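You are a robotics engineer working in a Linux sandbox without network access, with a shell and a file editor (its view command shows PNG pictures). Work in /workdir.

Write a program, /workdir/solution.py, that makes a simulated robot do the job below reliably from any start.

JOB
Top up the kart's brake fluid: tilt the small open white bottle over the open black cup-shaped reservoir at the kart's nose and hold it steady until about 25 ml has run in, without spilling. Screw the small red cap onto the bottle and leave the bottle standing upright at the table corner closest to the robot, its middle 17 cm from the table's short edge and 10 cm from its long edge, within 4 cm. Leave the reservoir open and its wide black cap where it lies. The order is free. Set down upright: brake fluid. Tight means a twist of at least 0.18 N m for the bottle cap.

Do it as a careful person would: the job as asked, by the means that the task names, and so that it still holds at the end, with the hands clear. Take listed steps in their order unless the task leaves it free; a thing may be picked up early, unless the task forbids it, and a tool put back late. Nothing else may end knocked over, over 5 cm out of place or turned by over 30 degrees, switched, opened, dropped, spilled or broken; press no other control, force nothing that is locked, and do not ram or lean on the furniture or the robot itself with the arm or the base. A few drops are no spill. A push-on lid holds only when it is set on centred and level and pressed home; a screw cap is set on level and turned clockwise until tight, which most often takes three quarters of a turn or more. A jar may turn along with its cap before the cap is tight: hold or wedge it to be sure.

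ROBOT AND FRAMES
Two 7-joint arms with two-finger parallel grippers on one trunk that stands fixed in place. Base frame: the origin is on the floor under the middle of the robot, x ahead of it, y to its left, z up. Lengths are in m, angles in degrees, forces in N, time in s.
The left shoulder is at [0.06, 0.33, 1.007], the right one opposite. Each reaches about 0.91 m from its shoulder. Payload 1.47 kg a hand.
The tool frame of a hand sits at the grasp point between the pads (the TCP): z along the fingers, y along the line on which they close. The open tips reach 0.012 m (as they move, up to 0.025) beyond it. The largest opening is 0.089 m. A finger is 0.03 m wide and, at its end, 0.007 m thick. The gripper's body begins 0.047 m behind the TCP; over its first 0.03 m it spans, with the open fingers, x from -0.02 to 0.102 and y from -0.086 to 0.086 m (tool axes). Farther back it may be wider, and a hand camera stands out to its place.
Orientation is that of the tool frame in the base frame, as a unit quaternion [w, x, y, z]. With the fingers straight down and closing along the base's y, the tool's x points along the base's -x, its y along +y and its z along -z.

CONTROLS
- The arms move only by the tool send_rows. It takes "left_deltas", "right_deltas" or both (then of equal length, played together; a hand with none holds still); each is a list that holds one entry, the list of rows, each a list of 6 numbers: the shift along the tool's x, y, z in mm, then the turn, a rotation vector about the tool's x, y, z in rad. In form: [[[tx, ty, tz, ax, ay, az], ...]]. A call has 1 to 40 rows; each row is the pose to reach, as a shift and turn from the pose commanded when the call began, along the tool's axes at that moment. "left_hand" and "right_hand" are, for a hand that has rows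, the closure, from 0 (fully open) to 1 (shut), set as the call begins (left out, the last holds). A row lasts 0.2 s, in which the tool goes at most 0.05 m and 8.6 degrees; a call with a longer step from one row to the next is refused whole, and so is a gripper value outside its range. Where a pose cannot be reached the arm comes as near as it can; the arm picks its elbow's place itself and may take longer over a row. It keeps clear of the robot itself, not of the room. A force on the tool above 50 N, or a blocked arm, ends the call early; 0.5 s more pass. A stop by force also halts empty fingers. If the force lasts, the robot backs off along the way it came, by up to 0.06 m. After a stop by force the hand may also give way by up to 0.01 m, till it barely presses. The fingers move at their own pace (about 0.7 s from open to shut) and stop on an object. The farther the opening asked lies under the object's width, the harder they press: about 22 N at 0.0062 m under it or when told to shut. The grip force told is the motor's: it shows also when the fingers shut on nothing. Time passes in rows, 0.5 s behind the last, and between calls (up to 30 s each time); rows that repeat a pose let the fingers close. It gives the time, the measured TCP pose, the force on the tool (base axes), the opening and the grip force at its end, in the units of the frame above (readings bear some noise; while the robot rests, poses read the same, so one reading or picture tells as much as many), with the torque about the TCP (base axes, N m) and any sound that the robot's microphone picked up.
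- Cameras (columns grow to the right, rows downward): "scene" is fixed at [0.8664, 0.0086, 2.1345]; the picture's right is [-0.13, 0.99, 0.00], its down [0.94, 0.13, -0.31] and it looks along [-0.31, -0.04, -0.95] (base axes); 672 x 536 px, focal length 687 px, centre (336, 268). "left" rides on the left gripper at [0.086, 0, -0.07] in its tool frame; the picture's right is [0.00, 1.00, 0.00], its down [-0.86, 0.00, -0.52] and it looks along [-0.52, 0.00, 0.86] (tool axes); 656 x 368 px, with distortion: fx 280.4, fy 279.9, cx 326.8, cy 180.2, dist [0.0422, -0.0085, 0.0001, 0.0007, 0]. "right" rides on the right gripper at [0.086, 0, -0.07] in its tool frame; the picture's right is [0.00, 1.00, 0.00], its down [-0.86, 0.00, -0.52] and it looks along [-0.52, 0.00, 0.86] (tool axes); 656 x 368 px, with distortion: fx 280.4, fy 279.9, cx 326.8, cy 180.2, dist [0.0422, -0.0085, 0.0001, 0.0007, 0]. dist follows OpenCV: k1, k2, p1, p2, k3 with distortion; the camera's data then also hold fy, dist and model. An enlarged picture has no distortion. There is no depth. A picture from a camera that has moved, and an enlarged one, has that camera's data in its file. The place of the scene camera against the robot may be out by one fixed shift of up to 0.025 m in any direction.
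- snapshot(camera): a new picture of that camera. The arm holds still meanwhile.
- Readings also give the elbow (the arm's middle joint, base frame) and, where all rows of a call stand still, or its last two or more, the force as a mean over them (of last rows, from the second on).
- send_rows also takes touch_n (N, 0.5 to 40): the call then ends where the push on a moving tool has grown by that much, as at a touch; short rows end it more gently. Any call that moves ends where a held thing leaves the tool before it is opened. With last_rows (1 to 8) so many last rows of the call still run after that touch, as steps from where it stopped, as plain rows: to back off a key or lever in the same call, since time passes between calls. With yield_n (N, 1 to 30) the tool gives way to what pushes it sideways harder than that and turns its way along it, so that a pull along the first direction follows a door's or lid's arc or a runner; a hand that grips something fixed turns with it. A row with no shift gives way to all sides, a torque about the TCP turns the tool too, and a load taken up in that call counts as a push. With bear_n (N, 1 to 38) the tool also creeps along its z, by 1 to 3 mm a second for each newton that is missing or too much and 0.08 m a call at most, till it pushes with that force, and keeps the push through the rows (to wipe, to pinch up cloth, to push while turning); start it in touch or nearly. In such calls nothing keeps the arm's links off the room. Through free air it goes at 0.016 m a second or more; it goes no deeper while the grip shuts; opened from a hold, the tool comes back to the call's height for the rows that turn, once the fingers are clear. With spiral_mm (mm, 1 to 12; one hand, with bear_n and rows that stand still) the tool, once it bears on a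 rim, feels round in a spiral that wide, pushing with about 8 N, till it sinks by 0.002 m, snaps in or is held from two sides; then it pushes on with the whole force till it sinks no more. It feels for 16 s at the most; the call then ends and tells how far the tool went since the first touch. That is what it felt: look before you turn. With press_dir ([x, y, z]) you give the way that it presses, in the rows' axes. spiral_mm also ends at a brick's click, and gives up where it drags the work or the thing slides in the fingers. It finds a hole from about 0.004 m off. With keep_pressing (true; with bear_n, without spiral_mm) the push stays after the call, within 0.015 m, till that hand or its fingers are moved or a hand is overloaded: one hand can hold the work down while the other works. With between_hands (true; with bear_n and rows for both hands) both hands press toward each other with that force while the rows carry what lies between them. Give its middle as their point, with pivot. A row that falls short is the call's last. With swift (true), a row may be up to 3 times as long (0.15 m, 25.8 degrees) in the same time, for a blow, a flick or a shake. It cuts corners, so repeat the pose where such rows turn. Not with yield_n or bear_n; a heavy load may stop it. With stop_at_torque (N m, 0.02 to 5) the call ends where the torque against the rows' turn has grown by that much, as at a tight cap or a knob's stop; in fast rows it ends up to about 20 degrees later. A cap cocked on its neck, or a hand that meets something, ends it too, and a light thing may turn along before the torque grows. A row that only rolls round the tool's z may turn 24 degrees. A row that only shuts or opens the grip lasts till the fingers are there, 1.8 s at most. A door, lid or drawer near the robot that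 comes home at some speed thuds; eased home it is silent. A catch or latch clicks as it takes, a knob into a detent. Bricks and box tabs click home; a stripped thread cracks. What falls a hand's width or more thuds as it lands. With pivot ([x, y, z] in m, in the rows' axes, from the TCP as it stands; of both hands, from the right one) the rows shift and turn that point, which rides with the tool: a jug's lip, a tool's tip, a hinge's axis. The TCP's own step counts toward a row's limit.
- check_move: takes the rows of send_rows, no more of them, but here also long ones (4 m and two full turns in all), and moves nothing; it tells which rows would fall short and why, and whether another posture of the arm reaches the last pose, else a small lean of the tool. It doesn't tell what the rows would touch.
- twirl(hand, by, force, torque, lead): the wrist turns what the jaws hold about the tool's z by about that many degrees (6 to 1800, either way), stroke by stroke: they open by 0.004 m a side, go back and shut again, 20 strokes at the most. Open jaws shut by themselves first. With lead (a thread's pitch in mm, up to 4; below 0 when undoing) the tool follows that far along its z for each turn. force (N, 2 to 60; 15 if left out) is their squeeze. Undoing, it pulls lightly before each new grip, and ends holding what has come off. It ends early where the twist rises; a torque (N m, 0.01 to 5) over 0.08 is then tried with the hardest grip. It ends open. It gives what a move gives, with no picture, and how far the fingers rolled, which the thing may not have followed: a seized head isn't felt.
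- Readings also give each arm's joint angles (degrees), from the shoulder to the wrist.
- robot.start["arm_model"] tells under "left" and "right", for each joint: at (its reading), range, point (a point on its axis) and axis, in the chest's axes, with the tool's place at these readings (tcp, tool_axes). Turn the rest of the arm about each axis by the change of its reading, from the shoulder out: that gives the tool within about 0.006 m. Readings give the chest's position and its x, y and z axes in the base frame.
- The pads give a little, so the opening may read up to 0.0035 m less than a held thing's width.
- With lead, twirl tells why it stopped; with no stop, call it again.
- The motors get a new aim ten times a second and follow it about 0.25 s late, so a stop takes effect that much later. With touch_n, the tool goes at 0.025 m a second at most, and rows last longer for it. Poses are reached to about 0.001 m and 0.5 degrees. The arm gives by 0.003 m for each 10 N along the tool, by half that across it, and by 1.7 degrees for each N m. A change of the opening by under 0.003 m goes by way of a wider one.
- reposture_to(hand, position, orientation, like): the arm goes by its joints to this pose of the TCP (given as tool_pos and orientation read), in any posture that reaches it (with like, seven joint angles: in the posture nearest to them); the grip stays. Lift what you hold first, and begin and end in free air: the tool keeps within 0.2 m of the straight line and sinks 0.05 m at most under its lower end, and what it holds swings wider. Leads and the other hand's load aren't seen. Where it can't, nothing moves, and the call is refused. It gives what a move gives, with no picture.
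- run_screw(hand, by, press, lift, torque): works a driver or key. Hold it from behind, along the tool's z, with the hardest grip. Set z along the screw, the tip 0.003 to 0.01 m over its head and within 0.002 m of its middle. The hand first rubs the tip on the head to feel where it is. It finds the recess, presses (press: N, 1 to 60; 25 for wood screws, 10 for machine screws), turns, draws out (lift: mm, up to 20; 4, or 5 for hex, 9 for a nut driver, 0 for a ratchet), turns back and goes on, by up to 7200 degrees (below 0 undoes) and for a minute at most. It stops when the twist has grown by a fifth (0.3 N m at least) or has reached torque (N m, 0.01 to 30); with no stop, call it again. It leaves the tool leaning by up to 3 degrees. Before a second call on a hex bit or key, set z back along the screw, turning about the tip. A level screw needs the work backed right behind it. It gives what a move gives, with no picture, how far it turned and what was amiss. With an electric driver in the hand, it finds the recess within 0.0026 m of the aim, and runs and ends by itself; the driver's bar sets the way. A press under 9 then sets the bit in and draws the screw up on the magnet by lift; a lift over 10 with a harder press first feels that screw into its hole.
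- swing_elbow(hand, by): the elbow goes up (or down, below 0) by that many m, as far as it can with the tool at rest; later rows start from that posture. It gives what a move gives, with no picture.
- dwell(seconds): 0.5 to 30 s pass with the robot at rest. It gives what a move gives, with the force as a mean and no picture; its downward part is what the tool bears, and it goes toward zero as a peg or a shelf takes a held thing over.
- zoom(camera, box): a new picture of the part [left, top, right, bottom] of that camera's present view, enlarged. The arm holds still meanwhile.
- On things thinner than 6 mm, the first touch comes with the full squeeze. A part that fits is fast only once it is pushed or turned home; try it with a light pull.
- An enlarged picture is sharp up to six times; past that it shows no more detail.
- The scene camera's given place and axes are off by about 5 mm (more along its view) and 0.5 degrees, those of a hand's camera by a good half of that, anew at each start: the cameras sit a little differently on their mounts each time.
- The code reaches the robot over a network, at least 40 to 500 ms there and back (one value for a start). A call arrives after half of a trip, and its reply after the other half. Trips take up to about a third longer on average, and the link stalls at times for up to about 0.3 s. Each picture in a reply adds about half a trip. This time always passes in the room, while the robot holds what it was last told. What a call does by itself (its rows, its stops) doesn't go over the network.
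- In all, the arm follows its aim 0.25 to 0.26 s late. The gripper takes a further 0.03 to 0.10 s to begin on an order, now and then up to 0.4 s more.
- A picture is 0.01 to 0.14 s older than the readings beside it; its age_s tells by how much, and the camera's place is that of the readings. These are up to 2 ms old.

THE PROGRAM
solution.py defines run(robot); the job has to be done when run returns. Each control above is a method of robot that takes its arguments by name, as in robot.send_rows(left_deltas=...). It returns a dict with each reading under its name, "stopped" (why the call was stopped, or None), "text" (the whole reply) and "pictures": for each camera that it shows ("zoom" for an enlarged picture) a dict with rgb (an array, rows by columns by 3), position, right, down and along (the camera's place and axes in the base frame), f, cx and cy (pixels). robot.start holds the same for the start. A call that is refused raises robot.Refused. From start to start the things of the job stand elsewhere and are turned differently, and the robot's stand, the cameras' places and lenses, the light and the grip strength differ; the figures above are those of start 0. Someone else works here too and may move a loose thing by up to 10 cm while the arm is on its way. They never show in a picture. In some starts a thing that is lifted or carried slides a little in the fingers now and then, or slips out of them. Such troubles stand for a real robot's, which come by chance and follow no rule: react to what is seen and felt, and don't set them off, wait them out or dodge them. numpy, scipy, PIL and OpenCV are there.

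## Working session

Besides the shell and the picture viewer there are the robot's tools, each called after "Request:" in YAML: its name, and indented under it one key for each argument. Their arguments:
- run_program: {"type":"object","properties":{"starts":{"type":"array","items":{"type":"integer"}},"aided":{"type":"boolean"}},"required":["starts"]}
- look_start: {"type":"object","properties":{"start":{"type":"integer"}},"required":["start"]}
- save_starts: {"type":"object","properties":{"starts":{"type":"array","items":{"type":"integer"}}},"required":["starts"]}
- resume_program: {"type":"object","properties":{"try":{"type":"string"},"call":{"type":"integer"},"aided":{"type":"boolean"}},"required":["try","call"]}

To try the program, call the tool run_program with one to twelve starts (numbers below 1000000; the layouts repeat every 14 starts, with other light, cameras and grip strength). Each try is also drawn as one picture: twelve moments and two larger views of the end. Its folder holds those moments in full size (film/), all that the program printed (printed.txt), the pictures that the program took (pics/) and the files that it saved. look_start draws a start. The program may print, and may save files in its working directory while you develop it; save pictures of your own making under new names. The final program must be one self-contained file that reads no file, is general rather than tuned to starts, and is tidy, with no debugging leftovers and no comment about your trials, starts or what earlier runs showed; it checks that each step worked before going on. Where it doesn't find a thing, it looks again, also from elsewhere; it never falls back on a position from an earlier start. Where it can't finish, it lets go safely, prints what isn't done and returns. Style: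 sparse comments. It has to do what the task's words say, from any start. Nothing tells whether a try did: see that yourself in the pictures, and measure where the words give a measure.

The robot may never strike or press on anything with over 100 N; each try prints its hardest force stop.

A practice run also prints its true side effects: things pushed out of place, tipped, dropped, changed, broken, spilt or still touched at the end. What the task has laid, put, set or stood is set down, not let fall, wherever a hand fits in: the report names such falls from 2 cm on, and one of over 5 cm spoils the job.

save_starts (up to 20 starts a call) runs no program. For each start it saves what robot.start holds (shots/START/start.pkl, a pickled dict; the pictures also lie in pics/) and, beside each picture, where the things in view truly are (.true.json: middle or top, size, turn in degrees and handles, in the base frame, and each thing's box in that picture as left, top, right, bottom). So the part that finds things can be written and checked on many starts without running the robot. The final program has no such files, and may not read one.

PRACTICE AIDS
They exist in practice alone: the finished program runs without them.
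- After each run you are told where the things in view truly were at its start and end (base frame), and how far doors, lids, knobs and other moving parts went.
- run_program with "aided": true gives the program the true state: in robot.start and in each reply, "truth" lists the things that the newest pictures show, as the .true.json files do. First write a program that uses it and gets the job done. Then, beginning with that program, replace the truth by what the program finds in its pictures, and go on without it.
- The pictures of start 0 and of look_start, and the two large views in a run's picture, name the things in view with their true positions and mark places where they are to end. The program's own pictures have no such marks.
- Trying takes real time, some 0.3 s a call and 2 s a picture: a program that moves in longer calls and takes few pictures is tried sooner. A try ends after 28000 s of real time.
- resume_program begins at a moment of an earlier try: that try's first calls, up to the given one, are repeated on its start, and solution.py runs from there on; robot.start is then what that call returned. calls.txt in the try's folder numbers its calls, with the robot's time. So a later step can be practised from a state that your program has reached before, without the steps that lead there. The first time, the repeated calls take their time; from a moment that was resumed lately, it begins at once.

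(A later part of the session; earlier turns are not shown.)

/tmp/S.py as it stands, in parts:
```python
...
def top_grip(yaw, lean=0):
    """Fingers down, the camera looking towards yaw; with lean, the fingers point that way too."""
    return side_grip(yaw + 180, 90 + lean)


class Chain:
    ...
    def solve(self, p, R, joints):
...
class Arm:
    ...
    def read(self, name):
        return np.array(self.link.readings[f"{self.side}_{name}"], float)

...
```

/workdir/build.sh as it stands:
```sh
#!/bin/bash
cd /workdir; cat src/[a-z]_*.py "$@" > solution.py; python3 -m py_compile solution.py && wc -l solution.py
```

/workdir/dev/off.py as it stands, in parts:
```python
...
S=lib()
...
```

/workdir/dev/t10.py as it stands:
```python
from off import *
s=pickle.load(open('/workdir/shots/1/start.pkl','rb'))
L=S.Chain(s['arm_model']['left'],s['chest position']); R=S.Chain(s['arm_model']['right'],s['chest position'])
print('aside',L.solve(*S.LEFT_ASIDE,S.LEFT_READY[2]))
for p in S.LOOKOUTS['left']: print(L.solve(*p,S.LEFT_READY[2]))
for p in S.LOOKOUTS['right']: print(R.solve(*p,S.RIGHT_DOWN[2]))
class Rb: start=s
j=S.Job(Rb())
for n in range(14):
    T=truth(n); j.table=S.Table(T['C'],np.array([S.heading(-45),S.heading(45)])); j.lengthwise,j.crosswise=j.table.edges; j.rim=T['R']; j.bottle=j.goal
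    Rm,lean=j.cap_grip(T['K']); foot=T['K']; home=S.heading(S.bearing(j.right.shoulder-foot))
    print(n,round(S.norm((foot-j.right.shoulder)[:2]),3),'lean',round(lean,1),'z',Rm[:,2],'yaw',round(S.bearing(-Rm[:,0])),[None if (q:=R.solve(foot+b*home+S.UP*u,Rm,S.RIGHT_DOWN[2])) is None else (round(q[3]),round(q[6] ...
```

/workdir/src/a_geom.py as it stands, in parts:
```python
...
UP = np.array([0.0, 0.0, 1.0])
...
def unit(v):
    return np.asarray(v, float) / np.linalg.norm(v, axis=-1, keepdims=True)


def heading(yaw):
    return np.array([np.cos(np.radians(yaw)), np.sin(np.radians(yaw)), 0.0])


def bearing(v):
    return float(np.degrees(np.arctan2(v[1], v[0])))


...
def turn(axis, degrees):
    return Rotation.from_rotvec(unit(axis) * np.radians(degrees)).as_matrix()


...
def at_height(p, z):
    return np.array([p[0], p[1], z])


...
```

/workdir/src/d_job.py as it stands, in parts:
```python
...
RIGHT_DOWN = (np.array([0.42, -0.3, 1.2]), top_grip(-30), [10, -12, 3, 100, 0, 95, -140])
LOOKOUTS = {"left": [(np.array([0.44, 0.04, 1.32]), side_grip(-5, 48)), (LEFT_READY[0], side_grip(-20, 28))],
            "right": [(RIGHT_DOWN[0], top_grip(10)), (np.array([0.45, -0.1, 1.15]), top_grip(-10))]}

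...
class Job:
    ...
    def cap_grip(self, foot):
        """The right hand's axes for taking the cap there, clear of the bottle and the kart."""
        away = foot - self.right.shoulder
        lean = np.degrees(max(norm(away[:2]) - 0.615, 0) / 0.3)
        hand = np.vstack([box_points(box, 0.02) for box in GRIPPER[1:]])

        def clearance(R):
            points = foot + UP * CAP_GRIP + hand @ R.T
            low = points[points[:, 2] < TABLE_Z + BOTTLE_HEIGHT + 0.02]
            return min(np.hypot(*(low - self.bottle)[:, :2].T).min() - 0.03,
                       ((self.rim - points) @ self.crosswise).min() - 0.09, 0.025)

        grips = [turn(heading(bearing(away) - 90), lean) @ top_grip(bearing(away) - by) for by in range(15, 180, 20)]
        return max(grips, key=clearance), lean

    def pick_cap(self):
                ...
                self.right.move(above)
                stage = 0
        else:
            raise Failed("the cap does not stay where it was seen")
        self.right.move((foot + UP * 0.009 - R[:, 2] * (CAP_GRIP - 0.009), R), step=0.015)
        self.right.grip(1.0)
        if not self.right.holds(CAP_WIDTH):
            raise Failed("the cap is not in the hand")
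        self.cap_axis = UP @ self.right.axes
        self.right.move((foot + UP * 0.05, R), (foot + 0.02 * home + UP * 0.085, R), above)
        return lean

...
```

```bash
cd /workdir && python3 - <<'E'
p='/workdir/src/d_job.py'; s=open(p).read()
s=s.replace('''[(RIGHT_DOWN[0], top_grip(10)),''','''[(RIGHT_DOWN[0], top_grip(-15)),''')
s=s.replace('''        grips = [turn(heading(bearing(away) - 90), lean) @ top_grip(bearing(away) - by) for by in range(15, 180, 20)]
''','''        grips = [top_grip(bearing(away) - by, lean * np.cos(np.radians(by))) for by in range(25, 180, 20)]
''')
s=s.replace("self.cap_axis = UP @ self.right.axes","self.cap_axis = unit(UP @ self.right.axes * [1, 0, 1])")
open(p,'w').write(s)
E
cat >> dev/t10.py <<'E'
for z in (0.948,1.0,1.09):
  for lean in (0,10):
    out=[]
    for d in np.arange(0.6,0.85,0.02):
        q=R.solve(S.at_height(j.right.shoulder+d*S.heading(37),z),S.top_grip(12,lean),S.RIGHT_DOWN[2]); out.append(None if q is None else round(q[3]))
    print(z,lean,out)
print(j.right.shoulder)
E
cd dev && python3 t10.py | tail -12; cd ..; ./build.sh dev/trace.py
```

```text
9 0.645 lean 5.7 z [ 0.0889  0.0124 -0.996 ] yaw 8 [(80, -151), (76, -150), (74, -149), (77, -149)]
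10 0.547 lean 0.0 z [-0. -0. -1.] yaw 6 [(99, -155), (99, -153), (98, -153), (100, -152)]
11 0.586 lean 0.0 z [-0. -0. -1.] yaw 12 [(90, -154), (88, -152), (87, -151), (89, -151)]
12 0.586 lean 0.0 z [-0. -0. -1.] yaw 12 [(90, -154), (88, -152), (87, -151), (89, -151)]
13 0.586 lean 0.0 z [-0. -0. -1.] yaw 12 [(90, -154), (88, -152), (87, -151), (89, -151)]
0.948 0 [85, 78, 70, 61, 49, None, None, None, None, None, None, None, None]
0.948 10 [98, 92, 86, 79, 71, 62, 50, None, None, None, None, None, None]
1.0 0 [78, 70, 61, 50, None, None, None, None, None, None, None, None, None]
1.0 10 [92, 86, 79, 72, 63, 52, 33, None, None, None, None, None, None]
1.09 0 [58, 46, None, None, None, None, None, None, None, None, None, None, None]
1.09 10 [77, 69, 61, 50, 30, None, None, None, None, None, None, None, None]
[ 0.0601 -0.3299  1.0071]
1077 solution.py
```

Request:
run_program:
  starts: [1,9,11,2]
  aided: true

```text
start 1: the program ran to its end; ended at 226 s after 145 calls; force stops 0; side effects: none; picture: runs/015_start1/film.png
truly, at the start (base frame, m): brake fluid bottle middle [0.601, -0.116, 0.98], turned 147.0 degrees; brake fluid reservoir middle [0.63, 0.155, 1.152], turned -45.0 degrees; build table front strip top [0.651, -0.368, 0.92], turned -45.0 degrees; near front hub middle [0.708, -0.222, 1.09], turned to -0.0 degrees (shut 0.0, open 360.0)
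truly, at the end (base frame, m): brake fluid bottle middle [0.477, -0.179, 0.98], turned 125.0 degrees; brake fluid reservoir middle [0.63, 0.155, 1.152], turned -45.0 degrees; build table front strip top [0.651, -0.368, 0.92], turned -45.0 degrees; bottle cap middle [0.477, -0.179, 1.034], turned -173.0 degrees; near front hub middle [0.708, -0.222, 1.09], turned to -0.0 degrees (shut 0.0, open 360.0); near tie rod middle [0.701, -0.05, 1.074], turned to -0.0 degrees (shut -20.0, open 20.0); near front spindle middle [0.726, -0.157, 1.076], turned to -0.0 degrees (shut -27.0, open 27.0); brake pedal middle [0.787, -0.002, 1.12], turned to -0.0 degrees (shut 0.0, open 14.0)
truly, parts that move: near front hub turns from 0 (shut) to 360 (open) degrees: -0 at the start, -0 to -0 on the way, -0 at the end; near front spindle turns from -27 (shut) to 27 (open) degrees: -0 at the start, -0 to -0 on the way, -0 at the end; near tie rod turns from -20 (shut) to 20 (open) degrees: -0 at the start, -0 to -0 on the way, -0 at the end; brake pedal turns from 0 (shut) to 14 (open) degrees: -0 at the start, -0 to -0 on the way, -0 at the end; throttle pedal turns from 0 (shut) to 14 (open) degrees: -0 at the start, -0 to -0 on the way, -0 at the end; far tie rod turns from -20 (shut) to 20 (open) degrees: -0 at the start, -0 to -0 on the way, -0 at the end
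; le cap [0.476, -0.174, 1.035] y-165.0 t3
132 t205.1 screw send R [0.4769, -0.1863, 1.0557] q[0, -8, 18, 111, 2, 76, 106] F[-2.7, -2.1, -0.2] T[0.05, 0.02, 0.32] op0.0345/22.7 TRUE bottle [0.477, -0.177, 0.981] y127.0 t3; le cap [0.477, -0.174, 1.035] y-168.0 t3
133 t206.5 screw send R [0.4754, -0.1865, 1.0556] q[0, -9, 18, 112, 2, 76, 110] F[-2.2, -1.1, 0.4] T[0.01, -0.05, 0.36] op0.0345/23.0 TRUE bottle [0.477, -0.177, 0.981] y127.0 t3; le cap [0.476, -0.174, 1.035] y-172.0 t3
134 t207.9 screw send R [0.4743, -0.1868, 1.0556] q[0, -9, 18, 112, 2, 76, 113] F[-2.1, -1.1, 0.1] T[-0.05, -0.11, 0.77] op0.0345/22.8 TRUE bottle [0.477, -0.178, 0.981] y126.0 t3; le cap [0.476, -0.175, 1.035] y-173.0 t3
135 t209.1 clear_right send R [0.4746, -0.1875, 1.056] q[0, -9, 18, 112, 2, 76, 115] F[-0.3, -0.2, 0.4] T[-0.02, 0.0, 0.01] op0.0576/0.2
136 t210.5 clear_right send R [0.4742, -0.1883, 1.0906] q[-1, -9, 18, 106, 2, 82, 115] F[0.3, 0.0, 0.3] T[-0.01, -0.02, 0.0] op0.0576/0.1
137 t211.9 clear_right send R [0.4639, -0.2103, 1.11] q[-2, -12, 16, 106, 3, 85, 112] F[0.0, -0.5, -0.3] T[0.02, 0.02, 0.02] op0.0576/0.0
138 t214.1 clear_right repo R [0.4569, -0.2316, 1.1333] q[3, -13, 9, 103, 2, 89, 48] F[-0.6, 0.3, 1.2] T[0.01, -0.01, -0.02] op0.0576/0.1
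139 t216.4 clear_right repo R [0.4469, -0.2546, 1.1568] q[4, -14, 6, 100, 1, 93, -16] F[0.7, 0.4, -0.3] T[0.0, -0.03, 0.02] op0.0576/0.0
140 t218.7 clear_right repo R [0.4343, -0.2769, 1.1791] q[7, -16, 1, 98, 0, 97, -80] F[0.6, 0.5, 0.0] T[-0.02, -0.01, -0.02] op0.0576/0.0
141 t220.9 clear_right repo R [0.4195, -0.3003, 1.1997] q[10, -17, -4, 96, -1, 101, -144] F[0.0, 0.0, 0.1] T[0.02, 0.0, 0.04] op0.0576/0.0
142 t220.9 check_cap snap left TRUE bottle [0.476, -0.177, 0.981] y127.0 t3; le cap [0.475, -0.174, 1.035] y-171.0 t3
     check_bottle -> [ 0.4617 -0.167   1.0394] held [-0.0435  0.0009  0.027 ] [ 0.9091 -0.0172 -0.4163] q0.47 (0.6s)
     see_cap -> foot [ 0.4783 -0.1766  1.0247] axis [-0.2605  0.1816] q0.55  (0.1s)
143 t223.2 release_bottle send L [0.4756, -0.1774, 0.9721] q[8, 30, 56, 123, -144, 66, 139] F[-0.4, 0.2, -0.3] T[0.02, -0.01, -0.02] op0.0888/0.1
144 t225.6 back_off send L [0.3684, -0.1244, 1.0998] q[4, -22, 57, 134, -116, 31, 145] F[-0.4, -0.1, -0.3] T[-0.01, 0.03, -0.04] op0.0888/0.0
145 t225.6 put_away snap left TRUE bottle [0.477, -0.179, 0.98] y125.0 t0; le cap [0.477, -0.179, 1.034] y-173.0 t0
     find_bottle -> foot [ 0.4785 -0.1799  0.9213] axis [ 0. -0.] q0.59  (0.3s)
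Done: 26 ml have run in.

start 9: the program ran to its end; ended at 227 s after 161 calls; force stops 0; side effects: none; picture: runs/015_start9/film.png
truly, at the start (base frame, m): brake fluid bottle middle [0.716, -0.116, 0.98], turned -168.0 degrees; brake fluid reservoir middle [0.701, 0.155, 1.152], turned -45.0 degrees; build table front strip top [0.721, -0.368, 0.92], turned -45.0 degrees
truly, at the end (base frame, m): brake fluid bottle middle [0.544, -0.188, 0.98], turned -179.0 degrees; brake fluid reservoir middle [0.701, 0.155, 1.152], turned -45.0 degrees; build table front strip top [0.721, -0.368, 0.92], turned -45.0 degrees; bottle cap middle [0.544, -0.188, 1.034], turned -167.0 degrees; near tie rod middle [0.771, -0.05, 1.074], turned to -0.0 degrees (shut -20.0, open 20.0); near front hub middle [0.779, -0.222, 1.09], turned to -0.0 degrees (shut 0.0, open 360.0); near front spindle middle [0.797, -0.157, 1.076], turned to -0.0 degrees (shut -27.0, open 27.0); brake pedal middle [0.857, -0.002, 1.12], turned to -0.0 degrees (shut 0.0, open 14.0)
truly, parts that move: near front hub turns from 0 (shut) to 360 (open) degrees: -0 at the start, -0 to -0 on the way, -0 at the end; near tie rod turns from -20 (shut) to 20 (open) degrees: -0 at the start, -0 to -0 on the way, -0 at the end; near front spindle turns from -27 (shut) to 27 (open) degrees: -0 at the start, -0 to -0 on the way, -0 at the end; brake pedal turns from 0 (shut) to 14 (open) degrees: -0 at the start, -0 to -0 on the way, -0 at the end; throttle pedal turns from 0 (shut) to 14 (open) degrees: -0 at the start, -0 to -0 on the way, -0 at the end; far tie rod turns from -20 (shut) to 20 (open) degrees: -0 at the start, -0 to -0 on the way, -0 at the end
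0.98] y-178.0 t0; le cap [0.543, -0.189, 1.034] y-160.0 t0
148 t207.2 screw send R [0.5434, -0.1886, 1.0523] q[16, 5, 0, 97, 0, 78, 106] F[-0.2, -1.0, 0.6] T[0.02, 0.0, 0.29] op0.0347/22.5 TRUE bottle [0.543, -0.188, 0.98] y-179.0 t0; le cap [0.543, -0.188, 1.034] y-163.0 t0
149 t208.4 screw send R [0.5432, -0.1891, 1.0522] q[16, 5, 0, 97, 0, 78, 110] F[-1.3, 0.6, -0.4] T[0.01, 0.02, 0.36] op0.0347/22.5 TRUE bottle [0.543, -0.189, 0.98] y-179.0 t0; le cap [0.543, -0.189, 1.034] y-167.0 t0
150 t209.7 screw send R [0.5435, -0.1883, 1.0525] q[16, 5, 0, 97, 0, 78, 114] F[0.2, -0.9, 0.2] T[-0.02, 0.0, 0.58] op0.0347/22.5 TRUE bottle [0.543, -0.188, 0.98] y-180.0 t0; le cap [0.543, -0.188, 1.034] y-168.0 t0
151 t211.1 clear_right send R [0.5435, -0.1884, 1.0524] q[16, 5, 0, 97, 0, 78, 115] F[0.1, 0.1, 0.5] T[-0.01, 0.03, 0.0] op0.0579/0.0
152 t212.4 clear_right send R [0.5422, -0.1883, 1.0872] q[16, 5, 0, 91, 0, 84, 115] F[0.4, -1.0, 0.3] T[0.01, 0.03, 0.01] op0.0579/0.0
153 t213.7 clear_right send R [0.5185, -0.2113, 1.1093] q[15, 0, -1, 94, 0, 86, 113] F[-0.1, 0.0, -0.2] T[-0.03, 0.02, 0.02] op0.0579/0.1
154 t215.8 clear_right repo R [0.4979, -0.2367, 1.1351] q[15, -5, -2, 95, 0, 90, 49] F[0.9, 0.3, -0.2] T[0.0, 0.0, 0.01] op0.0579/0.1
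155 t218.1 clear_right repo R [0.4742, -0.2592, 1.1583] q[16, -9, -6, 95, -1, 94, -15] F[-0.4, 0.3, -0.3] T[-0.03, 0.0, 0.01] op0.0579/0.2
156 t220.2 clear_right repo R [0.4479, -0.2805, 1.1803] q[10, -13, -2, 95, 0, 98, -80] F[0.2, 0.4, 0.6] T[0.01, -0.01, 0.0] op0.0579/0.0
157 t222.3 clear_right repo R [0.4203, -0.2999, 1.1999] q[8, -17, -3, 96, -1, 101, -144] F[0.0, -0.2, -0.1] T[0.02, 0.01, 0.01] op0.0579/0.1
158 t222.3 check_cap snap left TRUE bottle [0.544, -0.188, 0.98] y-179.0 t0; le cap [0.544, -0.188, 1.034] y-167.0 t0
     check_bottle -> [ 0.5432 -0.1899  1.0466] held [-0.0459 -0.0012  0.001 ] [ 0.9978  0.0216 -0.0628] q0.47 (0.7s)
     see_cap -> foot [ 0.5432 -0.1887  1.0214] axis [ 0.0154 -0.0188] q0.95  (0.0s)
159 t224.5 release_bottle send L [0.5438, -0.1886, 0.9724] q[12, 37, 50, 111, -146, 62, 133] F[-0.2, 0.1, -0.4] T[-0.02, -0.01, 0.0] op0.0888/0.0
160 t226.8 back_off send L [0.434, -0.1409, 1.0988] q[0, -4, 60, 126, -120, 43, 136] F[0.2, -0.7, 0.1] T[0.03, 0.03, 0.02] op0.0888/0.1
161 t226.8 put_away snap left TRUE bottle [0.544, -0.188, 0.98] y-179.0 t0; le cap [0.544, -0.188, 1.034] y-167.0 t0
     find_bottle -> foot [ 0.541  -0.1857  0.9202] axis [-0.0001 -0.0001] q0.64  (0.5s)
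Done: 25 ml have run in.

start 11: the program ran to its end; ended at 398 s after 256 calls; force stops 0; side effects: none; picture: runs/015_start11/film.png
truly, at the start (base frame, m): brake fluid bottle middle [0.451, -0.01, 0.98], turned -144.0 degrees; brake fluid reservoir middle [0.63, 0.155, 1.152], turned -45.0 degrees; build table front strip top [0.651, -0.368, 0.92], turned -45.0 degrees; near front hub middle [0.708, -0.222, 1.09], turned to -0.0 degrees (shut 0.0, open 360.0)
truly, at the end (base frame, m): brake fluid bottle middle [0.471, -0.185, 0.98], turned -154.0 degrees; brake fluid reservoir middle [0.63, 0.155, 1.152], turned -45.0 degrees; build table front strip top [0.651, -0.368, 0.92], turned -45.0 degrees; bottle cap middle [0.492, -0.018, 0.929], turned -44.0 degrees; near tie rod middle [0.701, -0.05, 1.074], turned to -0.0 degrees (shut -20.0, open 20.0); near front spindle middle [0.726, -0.157, 1.076], turned to -0.0 degrees (shut -27.0, open 27.0); near front hub middle [0.708, -0.222, 1.09], turned to -0.0 degrees (shut 0.0, open 360.0); brake pedal middle [0.787, -0.002, 1.12], turned to -0.0 degrees (shut 0.0, open 14.0)
truly, parts that move: near front hub turns from 0 (shut) to 360 (open) degrees: -0 at the start, -0 to -0 on the way, -0 at the end; near front spindle turns from -27 (shut) to 27 (open) degrees: -0 at the start, -0 to -0 on the way, -0 at the end; near tie rod turns from -20 (shut) to 20 (open) degrees: -0 at the start, -0 to -0 on the way, -0 at the end; brake pedal turns from 0 (shut) to 14 (open) degrees: -0 at the start, -0 to -0 on the way, -0 at the end; throttle pedal turns from 0 (shut) to 14 (open) degrees: -0 at the start, -0 to -0 on the way, -0 at the end; far tie rod turns from -20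 (shut) to 20 (open) degrees: -0 at the start, -0 to -0 on the way, -0 at the end
.4684 -0.1824  0.9183] axis [-0.0001 -0.0001] q0.78  (0.2s)
242 t374.9 grasp_bottle send L [0.389, -0.1416, 0.9716] q[-2, 22, 73, 138, -137, 73, 141] F[-0.1, 0.0, 0.2] T[-0.02, -0.04, -0.02] op0.0886/0.0
243 t374.9 grasp_bottle snap left TRUE bottle [0.471, -0.185, 0.98] y-154.0 t0; le cap [0.423, -0.301, 1.18] y-85.0 t0
     find_bottle -> foot [ 0.4716 -0.1847  0.9138] axis [-0.0002 -0.0002] q0.74  (0.3s)
244 t377.5 grasp_bottle send L [0.472, -0.1843, 0.9714] q[4, 35, 62, 122, -146, 68, 133] F[-0.4, -0.1, -0.9] T[0.02, -0.01, -0.02] op0.0886/0.1
245 t377.5 grasp_bottle snap left TRUE bottle [0.471, -0.185, 0.98] y-154.0 t0; le cap [0.423, -0.301, 1.18] y-85.0 t0
     find_bottle -> None  (0.3s)
close_bottle: the bottle is not where it was seen
246 t379.4 clear_right send R [0.4205, -0.3002, 1.2335] q[7, -14, -2, 86, 0, 107, -145] F[0.8, 0.1, 0.9] T[-0.02, 0.0, 0.04] op0.0347/28.1
247 t380.4 clear_right send R [0.4203, -0.3001, 1.2335] q[7, -14, -2, 86, 0, 107, -145] F[0.5, -0.2, -0.3] T[0.0, 0.02, 0.0] op0.0347/28.2
248 t381.5 clear_right repo R [0.4198, -0.2998, 1.2006] q[7, -17, -2, 95, 0, 101, -145] F[-0.5, 0.2, -0.1] T[0.01, -0.01, -0.01] op0.0347/28.1
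249 t382.5 clear_left send L [0.4725, -0.1841, 0.9716] q[4, 35, 62, 122, -146, 68, 133] F[-0.5, 0.1, 0.2] T[-0.05, -0.06, -0.01] op0.0886/0.0
250 t384.8 back_off send L [0.3655, -0.1286, 1.1002] q[-42, 28, 119, 138, -125, 69, 121] F[0.2, -0.3, -0.4] T[0.01, -0.01, 0.0] op0.0886/0.0
251 t388.1 clear_left send L [0.4398, 0.2997, 1.261] q[-86, 72, 154, 150, -112, 104, 81] F[-0.7, 0.0, 0.3] T[0.0, 0.01, 0.04] op0.0886/0.2
252 t389.1 lay_cap_down send L [0.4407, 0.3001, 1.2598] q[-86, 73, 154, 150, -112, 104, 81] F[-0.4, -1.0, 0.1] T[-0.02, -0.01, -0.03] op0.0886/0.0
253 t392.2 lay_cap_down send R [0.4889, -0.0179, 0.9662] q[22, 12, 15, 103, -4, 66, -152] F[-0.8, -0.2, 0.2] T[0.02, -0.01, 0.03] op0.0347/28.7
254 t394.6 lay_cap_down send R [0.4897, -0.0181, 0.9478] q[22, 13, 15, 104, -4, 63, -152] F[1.0, 0.0, 1.1] T[0.03, -0.01, -0.01] op0.0347/28.5 STOP[stopped in row 8 (right hand): the force on the tool changed by as much as was asked; the commanded pose now l]
255 t395.8 lay_cap_down send R [0.4897, -0.0181, 0.9478] q[22, 13, 15, 104, -4, 63, -152] F[0.3, 0.4, -0.6] T[0.01, -0.01, 0.0] op0.0575/0.1
256 t397.5 lay_cap_down send R [0.4892, -0.0174, 1.0684] q[22, 11, 16, 87, -3, 82, -153] F[-0.9, 0.4, 0.1] T[-0.02, -0.01, -0.01] op0.0575/0.0
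Not done: screwing the cap on, standing the bottle at the corner

start 2: the program ran to its end; ended at 318 s after 237 calls; force stops 0; side effects: none; picture: runs/015_start2/film.png
truly, at the start (base frame, m): brake fluid bottle middle [0.543, -0.141, 0.98], turned -16.0 degrees; brake fluid reservoir middle [0.595, 0.12, 1.152], turned -45.0 degrees; build table front strip top [0.615, -0.403, 0.92], turned -45.0 degrees; near front hub middle [0.673, -0.258, 1.09], turned to -0.0 degrees (shut 0.0, open 360.0); near front spindle middle [0.691, -0.192, 1.076], turned to -0.0 degrees (shut -27.0, open 27.0); near tie rod middle [0.665, -0.086, 1.074], turned to -0.0 degrees (shut -20.0, open 20.0)
truly, at the end (base frame, m): brake fluid bottle middle [0.446, -0.227, 0.98], turned -34.0 degrees; brake fluid reservoir middle [0.595, 0.12, 1.152], turned -45.0 degrees; build table front strip top [0.615, -0.403, 0.92], turned -45.0 degrees; bottle cap middle [0.446, -0.227, 1.034], turned 179.0 degrees; near front hub middle [0.673, -0.258, 1.09], turned to -0.0 degrees (shut 0.0, open 360.0); near front spindle middle [0.691, -0.192, 1.076], turned to -0.0 degrees (shut -27.0, open 27.0); near tie rod middle [0.665, -0.086, 1.074], turned to -0.0 degrees (shut -20.0, open 20.0); brake pedal middle [0.751, -0.037, 1.12], turned to -0.0 degrees (shut 0.0, open 14.0)
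truly, parts that move: near front hub turns from 0 (shut) to 360 (open) degrees: -0 at the start, -0 to -0 on the way, -0 at the end; near front spindle turns from -27 (shut) to 27 (open) degrees: -0 at the start, -0 to -0 on the way, -0 at the end; near tie rod turns from -20 (shut) to 20 (open) degrees: -0 at the start, -0 to -0 on the way, -0 at the end; brake pedal turns from 0 (shut) to 14 (open) degrees: -0 at the start, -0 to -0 on the way, -0 at the end; throttle pedal turns from 0 (shut) to 14 (open) degrees: -0 at the start, -0 to -0 on the way, -0 at the end; far tie rod turns from -20 (shut) to 20 (open) degrees: -0 at the start, -0 to -0 on the way, -0 at the end
1.036] y-172.0 t4
224 t298.5 screw send R [0.4416, -0.2316, 1.0555] q[-19, -20, 28, 120, 9, 77, 104] F[-1.8, -2.5, 1.2] T[0.04, -0.02, 0.31] op0.0343/24.4 TRUE bottle [0.445, -0.224, 0.982] y-31.0 t4; le cap [0.444, -0.219, 1.036] y-174.0 t5
225 t299.7 screw send R [0.4404, -0.2328, 1.0552] q[-19, -21, 28, 121, 10, 76, 108] F[-2.3, -0.5, -0.2] T[0.09, -0.05, 0.34] op0.0343/23.9 TRUE bottle [0.444, -0.224, 0.982] y-31.0 t4; le cap [0.444, -0.22, 1.035] y-179.0 t4
226 t300.9 screw send R [0.4399, -0.2332, 1.0551] q[-20, -21, 29, 121, 10, 77, 111] F[-2.3, -1.9, 0.3] T[-0.05, -0.13, 0.82] op0.0348/23.9 TRUE bottle [0.445, -0.225, 0.982] y-33.0 t4; le cap [0.444, -0.221, 1.035] y179.0 t4
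227 t302.1 clear_right send R [0.4399, -0.2331, 1.0554] q[-20, -21, 29, 121, 10, 77, 112] F[0.3, 0.6, 0.0] T[-0.01, 0.03, 0.03] op0.0576/0.1
228 t303.3 clear_right send R [0.4406, -0.2332, 1.0906] q[-20, -20, 28, 115, 9, 82, 113] F[0.2, 0.3, -0.5] T[0.02, 0.01, 0.02] op0.0576/0.0
229 t304.4 clear_right send R [0.4358, -0.2457, 1.1098] q[-20, -21, 26, 112, 9, 86, 111] F[0.0, -0.4, 0.0] T[0.0, -0.01, -0.02] op0.0576/0.1
230 t306.4 clear_right repo R [0.4327, -0.256, 1.1371] q[-12, -20, 18, 108, 6, 90, 47] F[0.4, -0.8, 0.0] T[0.0, 0.0, -0.02] op0.0576/0.1
231 t308.5 clear_right repo R [0.4284, -0.2682, 1.1614] q[-5, -19, 11, 104, 4, 93, -17] F[0.5, 0.2, -0.5] T[0.01, -0.05, -0.03] op0.0576/0.1
232 t310.5 clear_right repo R [0.4244, -0.2831, 1.1816] q[1, -18, 4, 100, 2, 97, -80] F[-0.4, -0.3, 0.3] T[-0.01, -0.01, -0.01] op0.0576/0.1
233 t312.6 clear_right repo R [0.4199, -0.2996, 1.1997] q[7, -17, -2, 96, -1, 101, -145] F[-0.2, -0.8, 0.9] T[-0.01, -0.05, 0.03] op0.0576/0.1
234 t312.6 check_cap snap left TRUE bottle [0.444, -0.225, 0.982] y-32.0 t4; le cap [0.443, -0.221, 1.035] y-179.0 t4
     check_bottle -> [ 0.4398 -0.2187  1.0443] held [-0.0468  0.0008  0.0085] [ 0.9874 -0.0137 -0.1576] q0.48 (0.7s)
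     see_cap -> foot [ 0.4408 -0.2205  1.0243] axis [-0.0195  0.06  ] q0.84  (0.0s)
235 t314.5 release_bottle send L [0.4409, -0.2229, 0.9721] q[-69, -33, 126, 113, -134, 33, 172] F[1.1, -0.5, -0.4] T[0.05, 0.0, 0.0] op0.0883/0.0
236 t317.5 back_off send L [0.3383, -0.161, 1.0991] q[-49, 17, 126, 135, -122, 58, 128] F[0.5, 0.3, 1.3] T[-0.01, -0.03, -0.01] op0.0883/0.0
237 t317.5 put_away snap left TRUE bottle [0.446, -0.227, 0.98] y-34.0 t0; le cap [0.446, -0.227, 1.034] y179.0 t0
     find_bottle -> foot [ 0.4419 -0.2252  0.9207] axis [0. 0.] q0.61  (0.3s)
Done: 25 ml have run in.
```

```bash
cd /workdir && cat > dev/log.sh <<'E'
#!/bin/bash
# compact log: folder, from call, to call
awk -v a=${2:-0} -v b=${3:-9999} '/^[0-9]+ t/{n=$1} n>=a && n<=b' runs/$1/printed.txt | sed -e 's/brake fluid //g; s/ \+/ /g; s/, /,/g; s/\[ /[/g; s/ \]/]/g; s/ ([0-9.]*s)//; s/stopped in row \([0-9]*\) ([a-z]* hand): /r\1 /' | cut -c1-${W:-210}
E
chmod +x dev/log.sh; for s in 1 9 11 2; do echo == $s; grep -nE "^[a-zA-Z_]+:|POURED" runs/015_start$s/printed.txt | sed 's/.*POURED//' | cut -c1-60 | tr '\n' ';' | sed 's/ edge / /g; s/ (0.0s)//g; s/tilt //g'; echo; done; dev/log.sh 015_start1 80 135
```

```text
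== 1
6:survey: the left arm is not in the posture it needs; -0.2 2.9 0.75; -0.2 73.0 0.69; -0.2 74.3 0.76; -0.2 75.8 0.75; -0.0 76.9 0.71; 0.9 77.8 0.75; 2.5 79.2 0.75; 8.9 80.2 0.73; 14.7 81.0 0.73; 18.6 81.4 0.73; 22.0 81.5 0.77; 26.1 2.8 0.73;206:Done: 26 ml have run in.;
== 9
7:survey: the left arm is not in the posture it needs; 0.2 0.4 0.81; -0.2 74.4 0.77; -0.2 75.3 0.84; -0.0 76.8 0.82; 0.5 78.1 0.88; -0.7 79.0 0.85; 3.9 80.3 0.83; 10.5 81.4 0.84; 15.8 82.0 0.87; 18.6 81.9 0.83; 19.5 81.8 0.84; 21.3 82.0 0.77; 25.2 1.0 0.81;234:Done: 25 ml have run in.;
== 11
5:survey: the left arm is not in the posture it needs;29:top_up: the bottle is not where it was seen; 0.2 0.3 0.68; -0.0 73.7 0.71; -0.0 75.1 0.68; -0.0 76.2 0.73; 0.7 77.7 0.70; 1.8 78.1 0.71; 5.0 80.4 0.65; 11.9 81.0 0.66; 15.6 80.9 0.72; 17.2 81.2 0.67; 20.8 82.1 0.64; 25.9 0.2 0.68;164:close_bottle: the bottle is not where it was seen;206:close_bottle: the bottle is not where it was seen;248:close_bottle: the bottle is not where it was seen;290:close_bottle: the bottle is not where it was seen;332:close_bottle: the bottle is not where it was seen;
== 2
7:survey: the left arm is not in the posture it needs; 0.2 0.1 0.71; -0.0 74.9 0.69; 0.2 76.3 0.70; 0.7 77.4 0.73; -0.5 78.5 0.69; 4.4 79.5 0.66; 9.8 80.8 0.70; 14.2 81.2 0.67; 16.9 81.3 0.70; 20.4 81.8 0.71; 25.0 0.4 0.67;240:close_bottle: the cap does not go over the neck;349:Done: 25 ml have run in.;
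80 t124.4 fetch_cap send L [0.4423,0.2981,1.2617] q[6,-56,8,148,-77,32,86] F[-0.1,0.5,0.0] T[-0.02,0.0,-0.02] op0.0883/0.1
81 t126.7 fetch_cap repo R [0.4205,-0.2997,1.2002] q[7,-17,-2,95,0,101,-145] F[0.3,-0.2,0.4] T[-0.03,-0.01,0.0] op0.0579/0.1
82 t126.7 seek snap scene TRUE bottle [0.474,-0.184,0.98] y127.0 t0; le cap [0.53,0.021,0.929] y-45.0 t0
 find_cap -> foot [0.5314 0.0264 0.92] axis [0. -0.] q1.00
83 t129.9 pick_cap send R [0.4658,-0.0252,1.0904] q[23,6,15,89,-2,85,-154] F[-1.2,0.5,0.0] T[-0.02,0.02,0.01] op0.0579/0.0
84 t129.9 pick_cap snap right TRUE bottle [0.474,-0.184,0.98] y127.0 t0; le cap [0.53,0.021,0.929] y-45.0 t0
 find_cap -> foot [0.533 0.023 0.9197] axis [0. 0.] q1.00
85 t132.2 pick_cap send R [0.5186,0.0128,1.0041] q[25,20,15,86,-5,75,-152] F[0.1,0.5,0.1] T[0.02,-0.03,0.02] op0.0579/0.2
86 t132.2 pick_cap snap right TRUE bottle [0.474,-0.184,0.98] y127.0 t0; le cap [0.53,0.021,0.929] y-45.0 t0
 find_cap -> foot [0.5326 0.0227 0.9191] axis [-0. 0.] q1.00
87 t134.1 pick_cap send R [0.532,0.023,0.9703] q[25,24,15,86,-6,71,-152] F[-0.1,0.0,0.1] T[0.0,0.0,0.01] op0.0579/0.0
88 t134.1 pick_cap snap right TRUE bottle [0.474,-0.184,0.98] y127.0 t0; le cap [0.53,0.021,0.929] y-45.0 t0
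 find_cap -> foot [0.5322 0.0229 0.9184] axis [0. -0.] q0.94
89 t136.1 pick_cap send R [0.5336,0.0229,0.9468] q[25,25,15,88,-6,68,-151] F[-0.6,0.5,-1.0] T[-0.03,-0.02,0.05] op0.0579/0.1
90 t138.1 pick_cap send R [0.5341,0.023,0.9471] q[25,25,15,88,-7,68,-151] F[0.0,1.4,0.5] T[0.04,-0.02,0.0] op0.0349/22.8
91 t140.0 pick_cap send R [0.4667,-0.019,1.0906] q[22,8,17,88,-2,85,-153] F[-0.2,1.0,-0.7] T[-0.02,-0.01,-0.02] op0.0349/23.1
92 t142.8 fetch_cap send R [0.4176,-0.3042,1.1987] q[6,-18,-2,96,0,101,-145] F[0.5,0.4,0.7] T[0.03,-0.01,-0.01] op0.0349/23.3
93 t142.8 seek snap scene TRUE bottle [0.474,-0.184,0.98] y127.0 t0; le cap [0.414,-0.302,1.181] y-87.0 t1
 find_bottle -> foot [0.474 -0.1806 0.9201] axis [0. -0.0001] q0.92
94 t146.6 grasp_bottle send L [0.4421,0.0409,1.1978] q[6,-37,37,138,-83,32,110] F[0.4,0.4,-0.4] T[0.01,-0.01,0.02] op0.0883/0.1
95 t148.8 grasp_bottle send L [0.3523,-0.1199,1.0902] q[8,-23,55,137,-115,33,145] F[-0.4,-0.2,-0.2] T[-0.01,0.01,0.02] op0.0883/0.2
96 t148.8 grasp_bottle snap left TRUE bottle [0.474,-0.184,0.98] y127.0 t0; le cap [0.414,-0.302,1.181] y-86.0 t1
 find_bottle -> foot [0.4755 -0.1836 0.9213] axis [0. 0.] q0.85
97 t151.3 grasp_bottle send L [0.3977,-0.1447,0.9732] q[5,18,64,136,-135,69,143] F[0.5,0.2,-0.2] T[0.02,0.01,0.02] op0.0883/0.0
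98 t151.3 grasp_bottle snap left TRUE bottle [0.474,-0.184,0.98] y127.0 t0; le cap [0.414,-0.302,1.181] y-87.0 t1
 find_bottle -> foot [0.4748 -0.1834 0.9212] axis [0. 0.0001] q0.75
99 t154.1 grasp_bottle send L [0.4745,-0.1821,0.9706] q[9,31,56,122,-144,66,137] F[0.0,0.6,0.3] T[-0.02,-0.01,0.02] op0.0883/0.1
100 t154.1 grasp_bottle snap left TRUE bottle [0.474,-0.184,0.98] y127.0 t0; le cap [0.414,-0.302,1.181] y-86.0 t1
 find_bottle -> foot [0.4756 -0.1841 0.9207] axis [0.0002 0.0002] q0.93
101 t156.6 grasp_bottle send L [0.4743,-0.1819,0.9708] q[9,31,56,122,-144,66,137] F[-0.5,-0.2,0.1] T[0.0,-0.01,0.02] op0.058/23.0
102 t156.6 check_bottle snap left TRUE bottle [0.475,-0.182,0.98] y128.0 t0; le cap [0.414,-0.302,1.181] y-86.0 t1
 check_bottle -> [0.4767 -0.1826 1.0407] held [-0.0497 -0.0001 0.0064] [0.9966 -0.0024 -0.0825] q0.93
103 t156.6 check_bottle snap left TRUE bottle [0.475,-0.182,0.98] y128.0 t0; le cap [0.414,-0.302,1.181] y-86.0 t1
 check_bottle -> [0.4766 -0.1829 1.0407] held [-0.0497 0.0001 0.0063] [0.9966 -0.0025 -0.0822] q0.93
104 t159.8 seat_cap send R [0.4776,-0.1795,1.0787] q[12,-7,7,106,1,81,-134] F[0.1,-0.2,0.1] T[-0.02,-0.03,-0.01] op0.0349/22.6
105 t159.8 seat_cap snap left TRUE bottle [0.475,-0.182,0.98] y128.0 t0; le cap [0.474,-0.178,1.061] y-83.0 t0
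 see_cap -> foot [0.4742 -0.1776 1.0525] axis [-0.0059 0.0076] q1.00
106 t164.1 seat_cap send R [0.478,-0.1846,1.0792] q[8,-7,11,106,2,81,-45] F[0.3,0.7,-0.2] T[0.01,-0.04,-0.01] op0.0349/22.5
107 t167.9 seat_cap send R [0.4763,-0.1829,1.08] q[3,-8,15,106,2,81,44] F[-0.1,-0.4,0.1] T[0.01,-0.02,-0.02] op0.0349/22.0
108 t167.9 seat_cap snap left TRUE bottle [0.475,-0.182,0.98] y128.0 t0; le cap [0.48,-0.185,1.062] y100.0 t0
 see_cap -> foot [0.4807 -0.1848 1.0541] axis [-0.016 0.0122] q1.00
109 t169.5 seat_cap send R [0.4708,-0.1818,1.0696] q[3,-9,15,109,2,79,45] F[-0.6,-0.5,-0.1] T[-0.01,-0.01,-0.03] op0.0349/22.3
110 t169.5 seat_cap snap left TRUE bottle [0.475,-0.182,0.98] y128.0 t0; le cap [0.475,-0.184,1.052] y100.0 t0
 check_bottle -> [0.476 -0.1825 1.0403] held [-0.0501 0. 0.0068] [0.9958 -0.0021 -0.0916] q0.60
 see_cap -> foot [0.4778 -0.1856 1.0426] axis [-0.0141 0.0206] q0.92
111 t171.7 seat_cap send R [0.4697,-0.1788,1.0696] q[3,-9,16,109,3,79,45] F[-0.1,-0.1,0.7] T[-0.01,0.0,0.01] op0.0349/22.2
112 t171.7 seat_cap snap left TRUE bottle [0.475,-0.182,0.98] y128.0 t0; le cap [0.473,-0.181,1.052] y100.0 t0
 check_bottle -> [0.4758 -0.1823 1.0404] held [-0.05 0.0001 0.0071] [0.9954 -0.003 -0.0957] q0.61
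 see_cap -> foot [0.4748 -0.1813 1.0438] axis [-0.0246 0.014] q0.98
113 t173.7 seat_cap send R [0.4708,-0.1799,1.0698] q[3,-9,16,109,2,79,45] F[-0.2,0.0,0.3] T[0.01,0.0,-0.02] op0.0349/22.3
114 t173.7 seat_cap snap left TRUE bottle [0.475,-0.182,0.98] y128.0 t0; le cap [0.475,-0.182,1.052] y100.0 t0
 check_bottle -> [0.4761 -0.1825 1.0403] held [-0.0502 0. 0.0067] [0.9959 -0.0022 -0.09] q0.60
 see_cap -> foot [0.4763 -0.1825 1.0436] axis [-0.0318 0.0132] q1.00
115 t177.2 seat_cap send R [0.4711,-0.1801,1.0547] q[3,-9,16,112,2,77,45] F[1.5,-1.4,0.2] T[-0.16,0.0,-0.03] op0.0349/22.4 STOP[r8 the force on the tool changed by as much as was asked; the commanded pose now l
 seat_cap -> None neck_error [-0. 0.0001 0.]
116 t178.4 regrip_cap send R [0.4711,-0.1787,1.0547] q[3,-8,16,111,2,77,45] F[0.9,-0.4,-0.5] T[-0.05,0.01,0.0] op0.0575/0.0
117 t178.4 check_bottle snap left TRUE bottle [0.475,-0.182,0.98] y128.0 t0; le cap [0.475,-0.182,1.037] y99.0 t0
 check_bottle -> [0.4622 -0.1748 1.0386] held [-0.046 -0.0001 0.0232] [0.9351 -0.0045 -0.3545] q0.51
118 t180.8 regrip_cap send R [0.4631,-0.1755,1.086] q[4,-10,16,107,2,82,46] F[0.6,0.3,0.0] T[0.02,0.03,-0.01] op0.0575/0.0
119 t183.5 regrip_cap send R [0.4627,-0.1757,1.0849] q[18,-9,2,107,1,82,-158] F[-0.3,0.0,-0.4] T[0.0,0.0,0.02] op0.0575/0.1
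120 t184.5 regrip_cap send R [0.4616,-0.1747,1.0753] q[18,-10,2,110,0,80,-158] F[-0.1,-0.3,0.0] T[-0.01,-0.01,-0.03] op0.0575/0.1
121 t185.7 regrip_cap send R [0.4608,-0.1766,1.0556] q[18,-10,2,113,0,77,-158] F[-0.8,0.4,-0.6] T[0.01,0.0,-0.01] op0.0575/0.1
122 t186.7 regrip_cap send R [0.4643,-0.1741,1.0558] q[18,-9,2,112,0,77,-158] F[-0.6,-0.3,0.4] T[-0.02,0.02,0.0] op0.0575/0.1
123 t187.8 regrip_cap send R [0.4624,-0.1744,1.0566] q[18,-9,2,112,0,77,-158] F[0.7,-0.4,0.4] T[-0.02,-0.01,-0.03] op0.0575/0.0
124 t189.7 regrip_cap send R [0.4635,-0.178,1.0573] q[18,-10,2,112,0,77,-158] F[1.7,-5.6,1.3] T[-0.04,-0.02,-0.06] op0.0345/22.5
125 t190.7 tighten send R [0.4635,-0.178,1.0573] q[18,-10,2,112,0,77,-158] F[2.0,-4.8,2.1] T[-0.02,-0.02,-0.07] op0.0345/22.5
126 t192.9 screw send R [0.4634,-0.1745,1.0566] q[15,-10,6,113,1,76,-109] F[3.5,2.5,1.5] T[0.14,-0.23,0.08] op0.0345/23.4 TRUE bottle [0.472,-0.184,0.98] y127.0 t0; le cap [0.472,-0.184,1.036] y51.0 t0
127 t195.5 screw send R [0.4663,-0.1749,1.0566] q[12,-10,9,113,1,75,-59] F[10.6,3.7,0.4] T[0.0,-0.41,0.15] op0.0345/23.2 TRUE bottle [0.465,-0.187,0.98] y127.0 t1; le cap [0.464,-0.187,1.036] y0.0 t1
128 t197.7 screw send R [0.4728,-0.1783,1.0564] q[8,-9,12,112,1,76,-9] F[13.8,-5.3,1.4] T[-0.51,-0.57,0.2] op0.0345/23.3 TRUE bottle [0.464,-0.185,0.981] y127.0 t2; le cap [0.462,-0.185,1.036] y-50.0 t1
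129 t199.9 screw send R [0.4753,-0.1831,1.0569] q[4,-8,14,111,1,76,40] F[9.9,-10.8,4.1] T[-0.51,-0.22,0.1] op0.0345/22.8 TRUE bottle [0.467,-0.181,0.982] y127.0 t4; le cap [0.464,-0.179,1.036] y-100.0 t4
130 t202.2 screw send R [0.4766,-0.1861,1.0562] q[1,-8,17,111,2,76,89] F[2.0,-13.6,4.0] T[-0.09,-0.31,0.18] op0.0345/22.1 TRUE bottle [0.475,-0.178,0.982] y128.0 t4; le cap [0.473,-0.174,1.036] y-150.0 t4
131 t203.7 screw send R [0.4762,-0.1866,1.0558] q[0,-9,17,112,2,76,103] F[0.8,0.6,-0.3] T[0.11,-0.11,-0.25] op0.0345/23.4 STOP[r4 the torque grew by the amount asked; the commanded pose is now the measured one]
132 t205.1 screw send R [0.4769,-0.1863,1.0557] q[0,-8,18,111,2,76,106] F[-2.7,-2.1,-0.2] T[0.05,0.02,0.32] op0.0345/22.7 TRUE bottle [0.477,-0.177,0.981] y127.0 t3; le cap [0.477,-0.174,1.035] y-168.0 t3
133 t206.5 screw send R [0.4754,-0.1865,1.0556] q[0,-9,18,112,2,76,110] F[-2.2,-1.1,0.4] T[0.01,-0.05,0.36] op0.0345/23.0 TRUE bottle [0.477,-0.177,0.981] y127.0 t3; le cap [0.476,-0.174,1.035] y-172.0 t3
134 t207.9 screw send R [0.4743,-0.1868,1.0556] q[0,-9,18,112,2,76,113] F[-2.1,-1.1,0.1] T[-0.05,-0.11,0.77] op0.0345/22.8 TRUE bottle [0.477,-0.178,0.981] y126.0 t3; le cap [0.476,-0.175,1.035] y-173.0 t3
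135 t209.1 clear_right send R [0.4746,-0.1875,1.056] q[0,-9,18,112,2,76,115] F[-0.3,-0.2,0.4] T[-0.02,0.0,0.01] op0.0576/0.2
```

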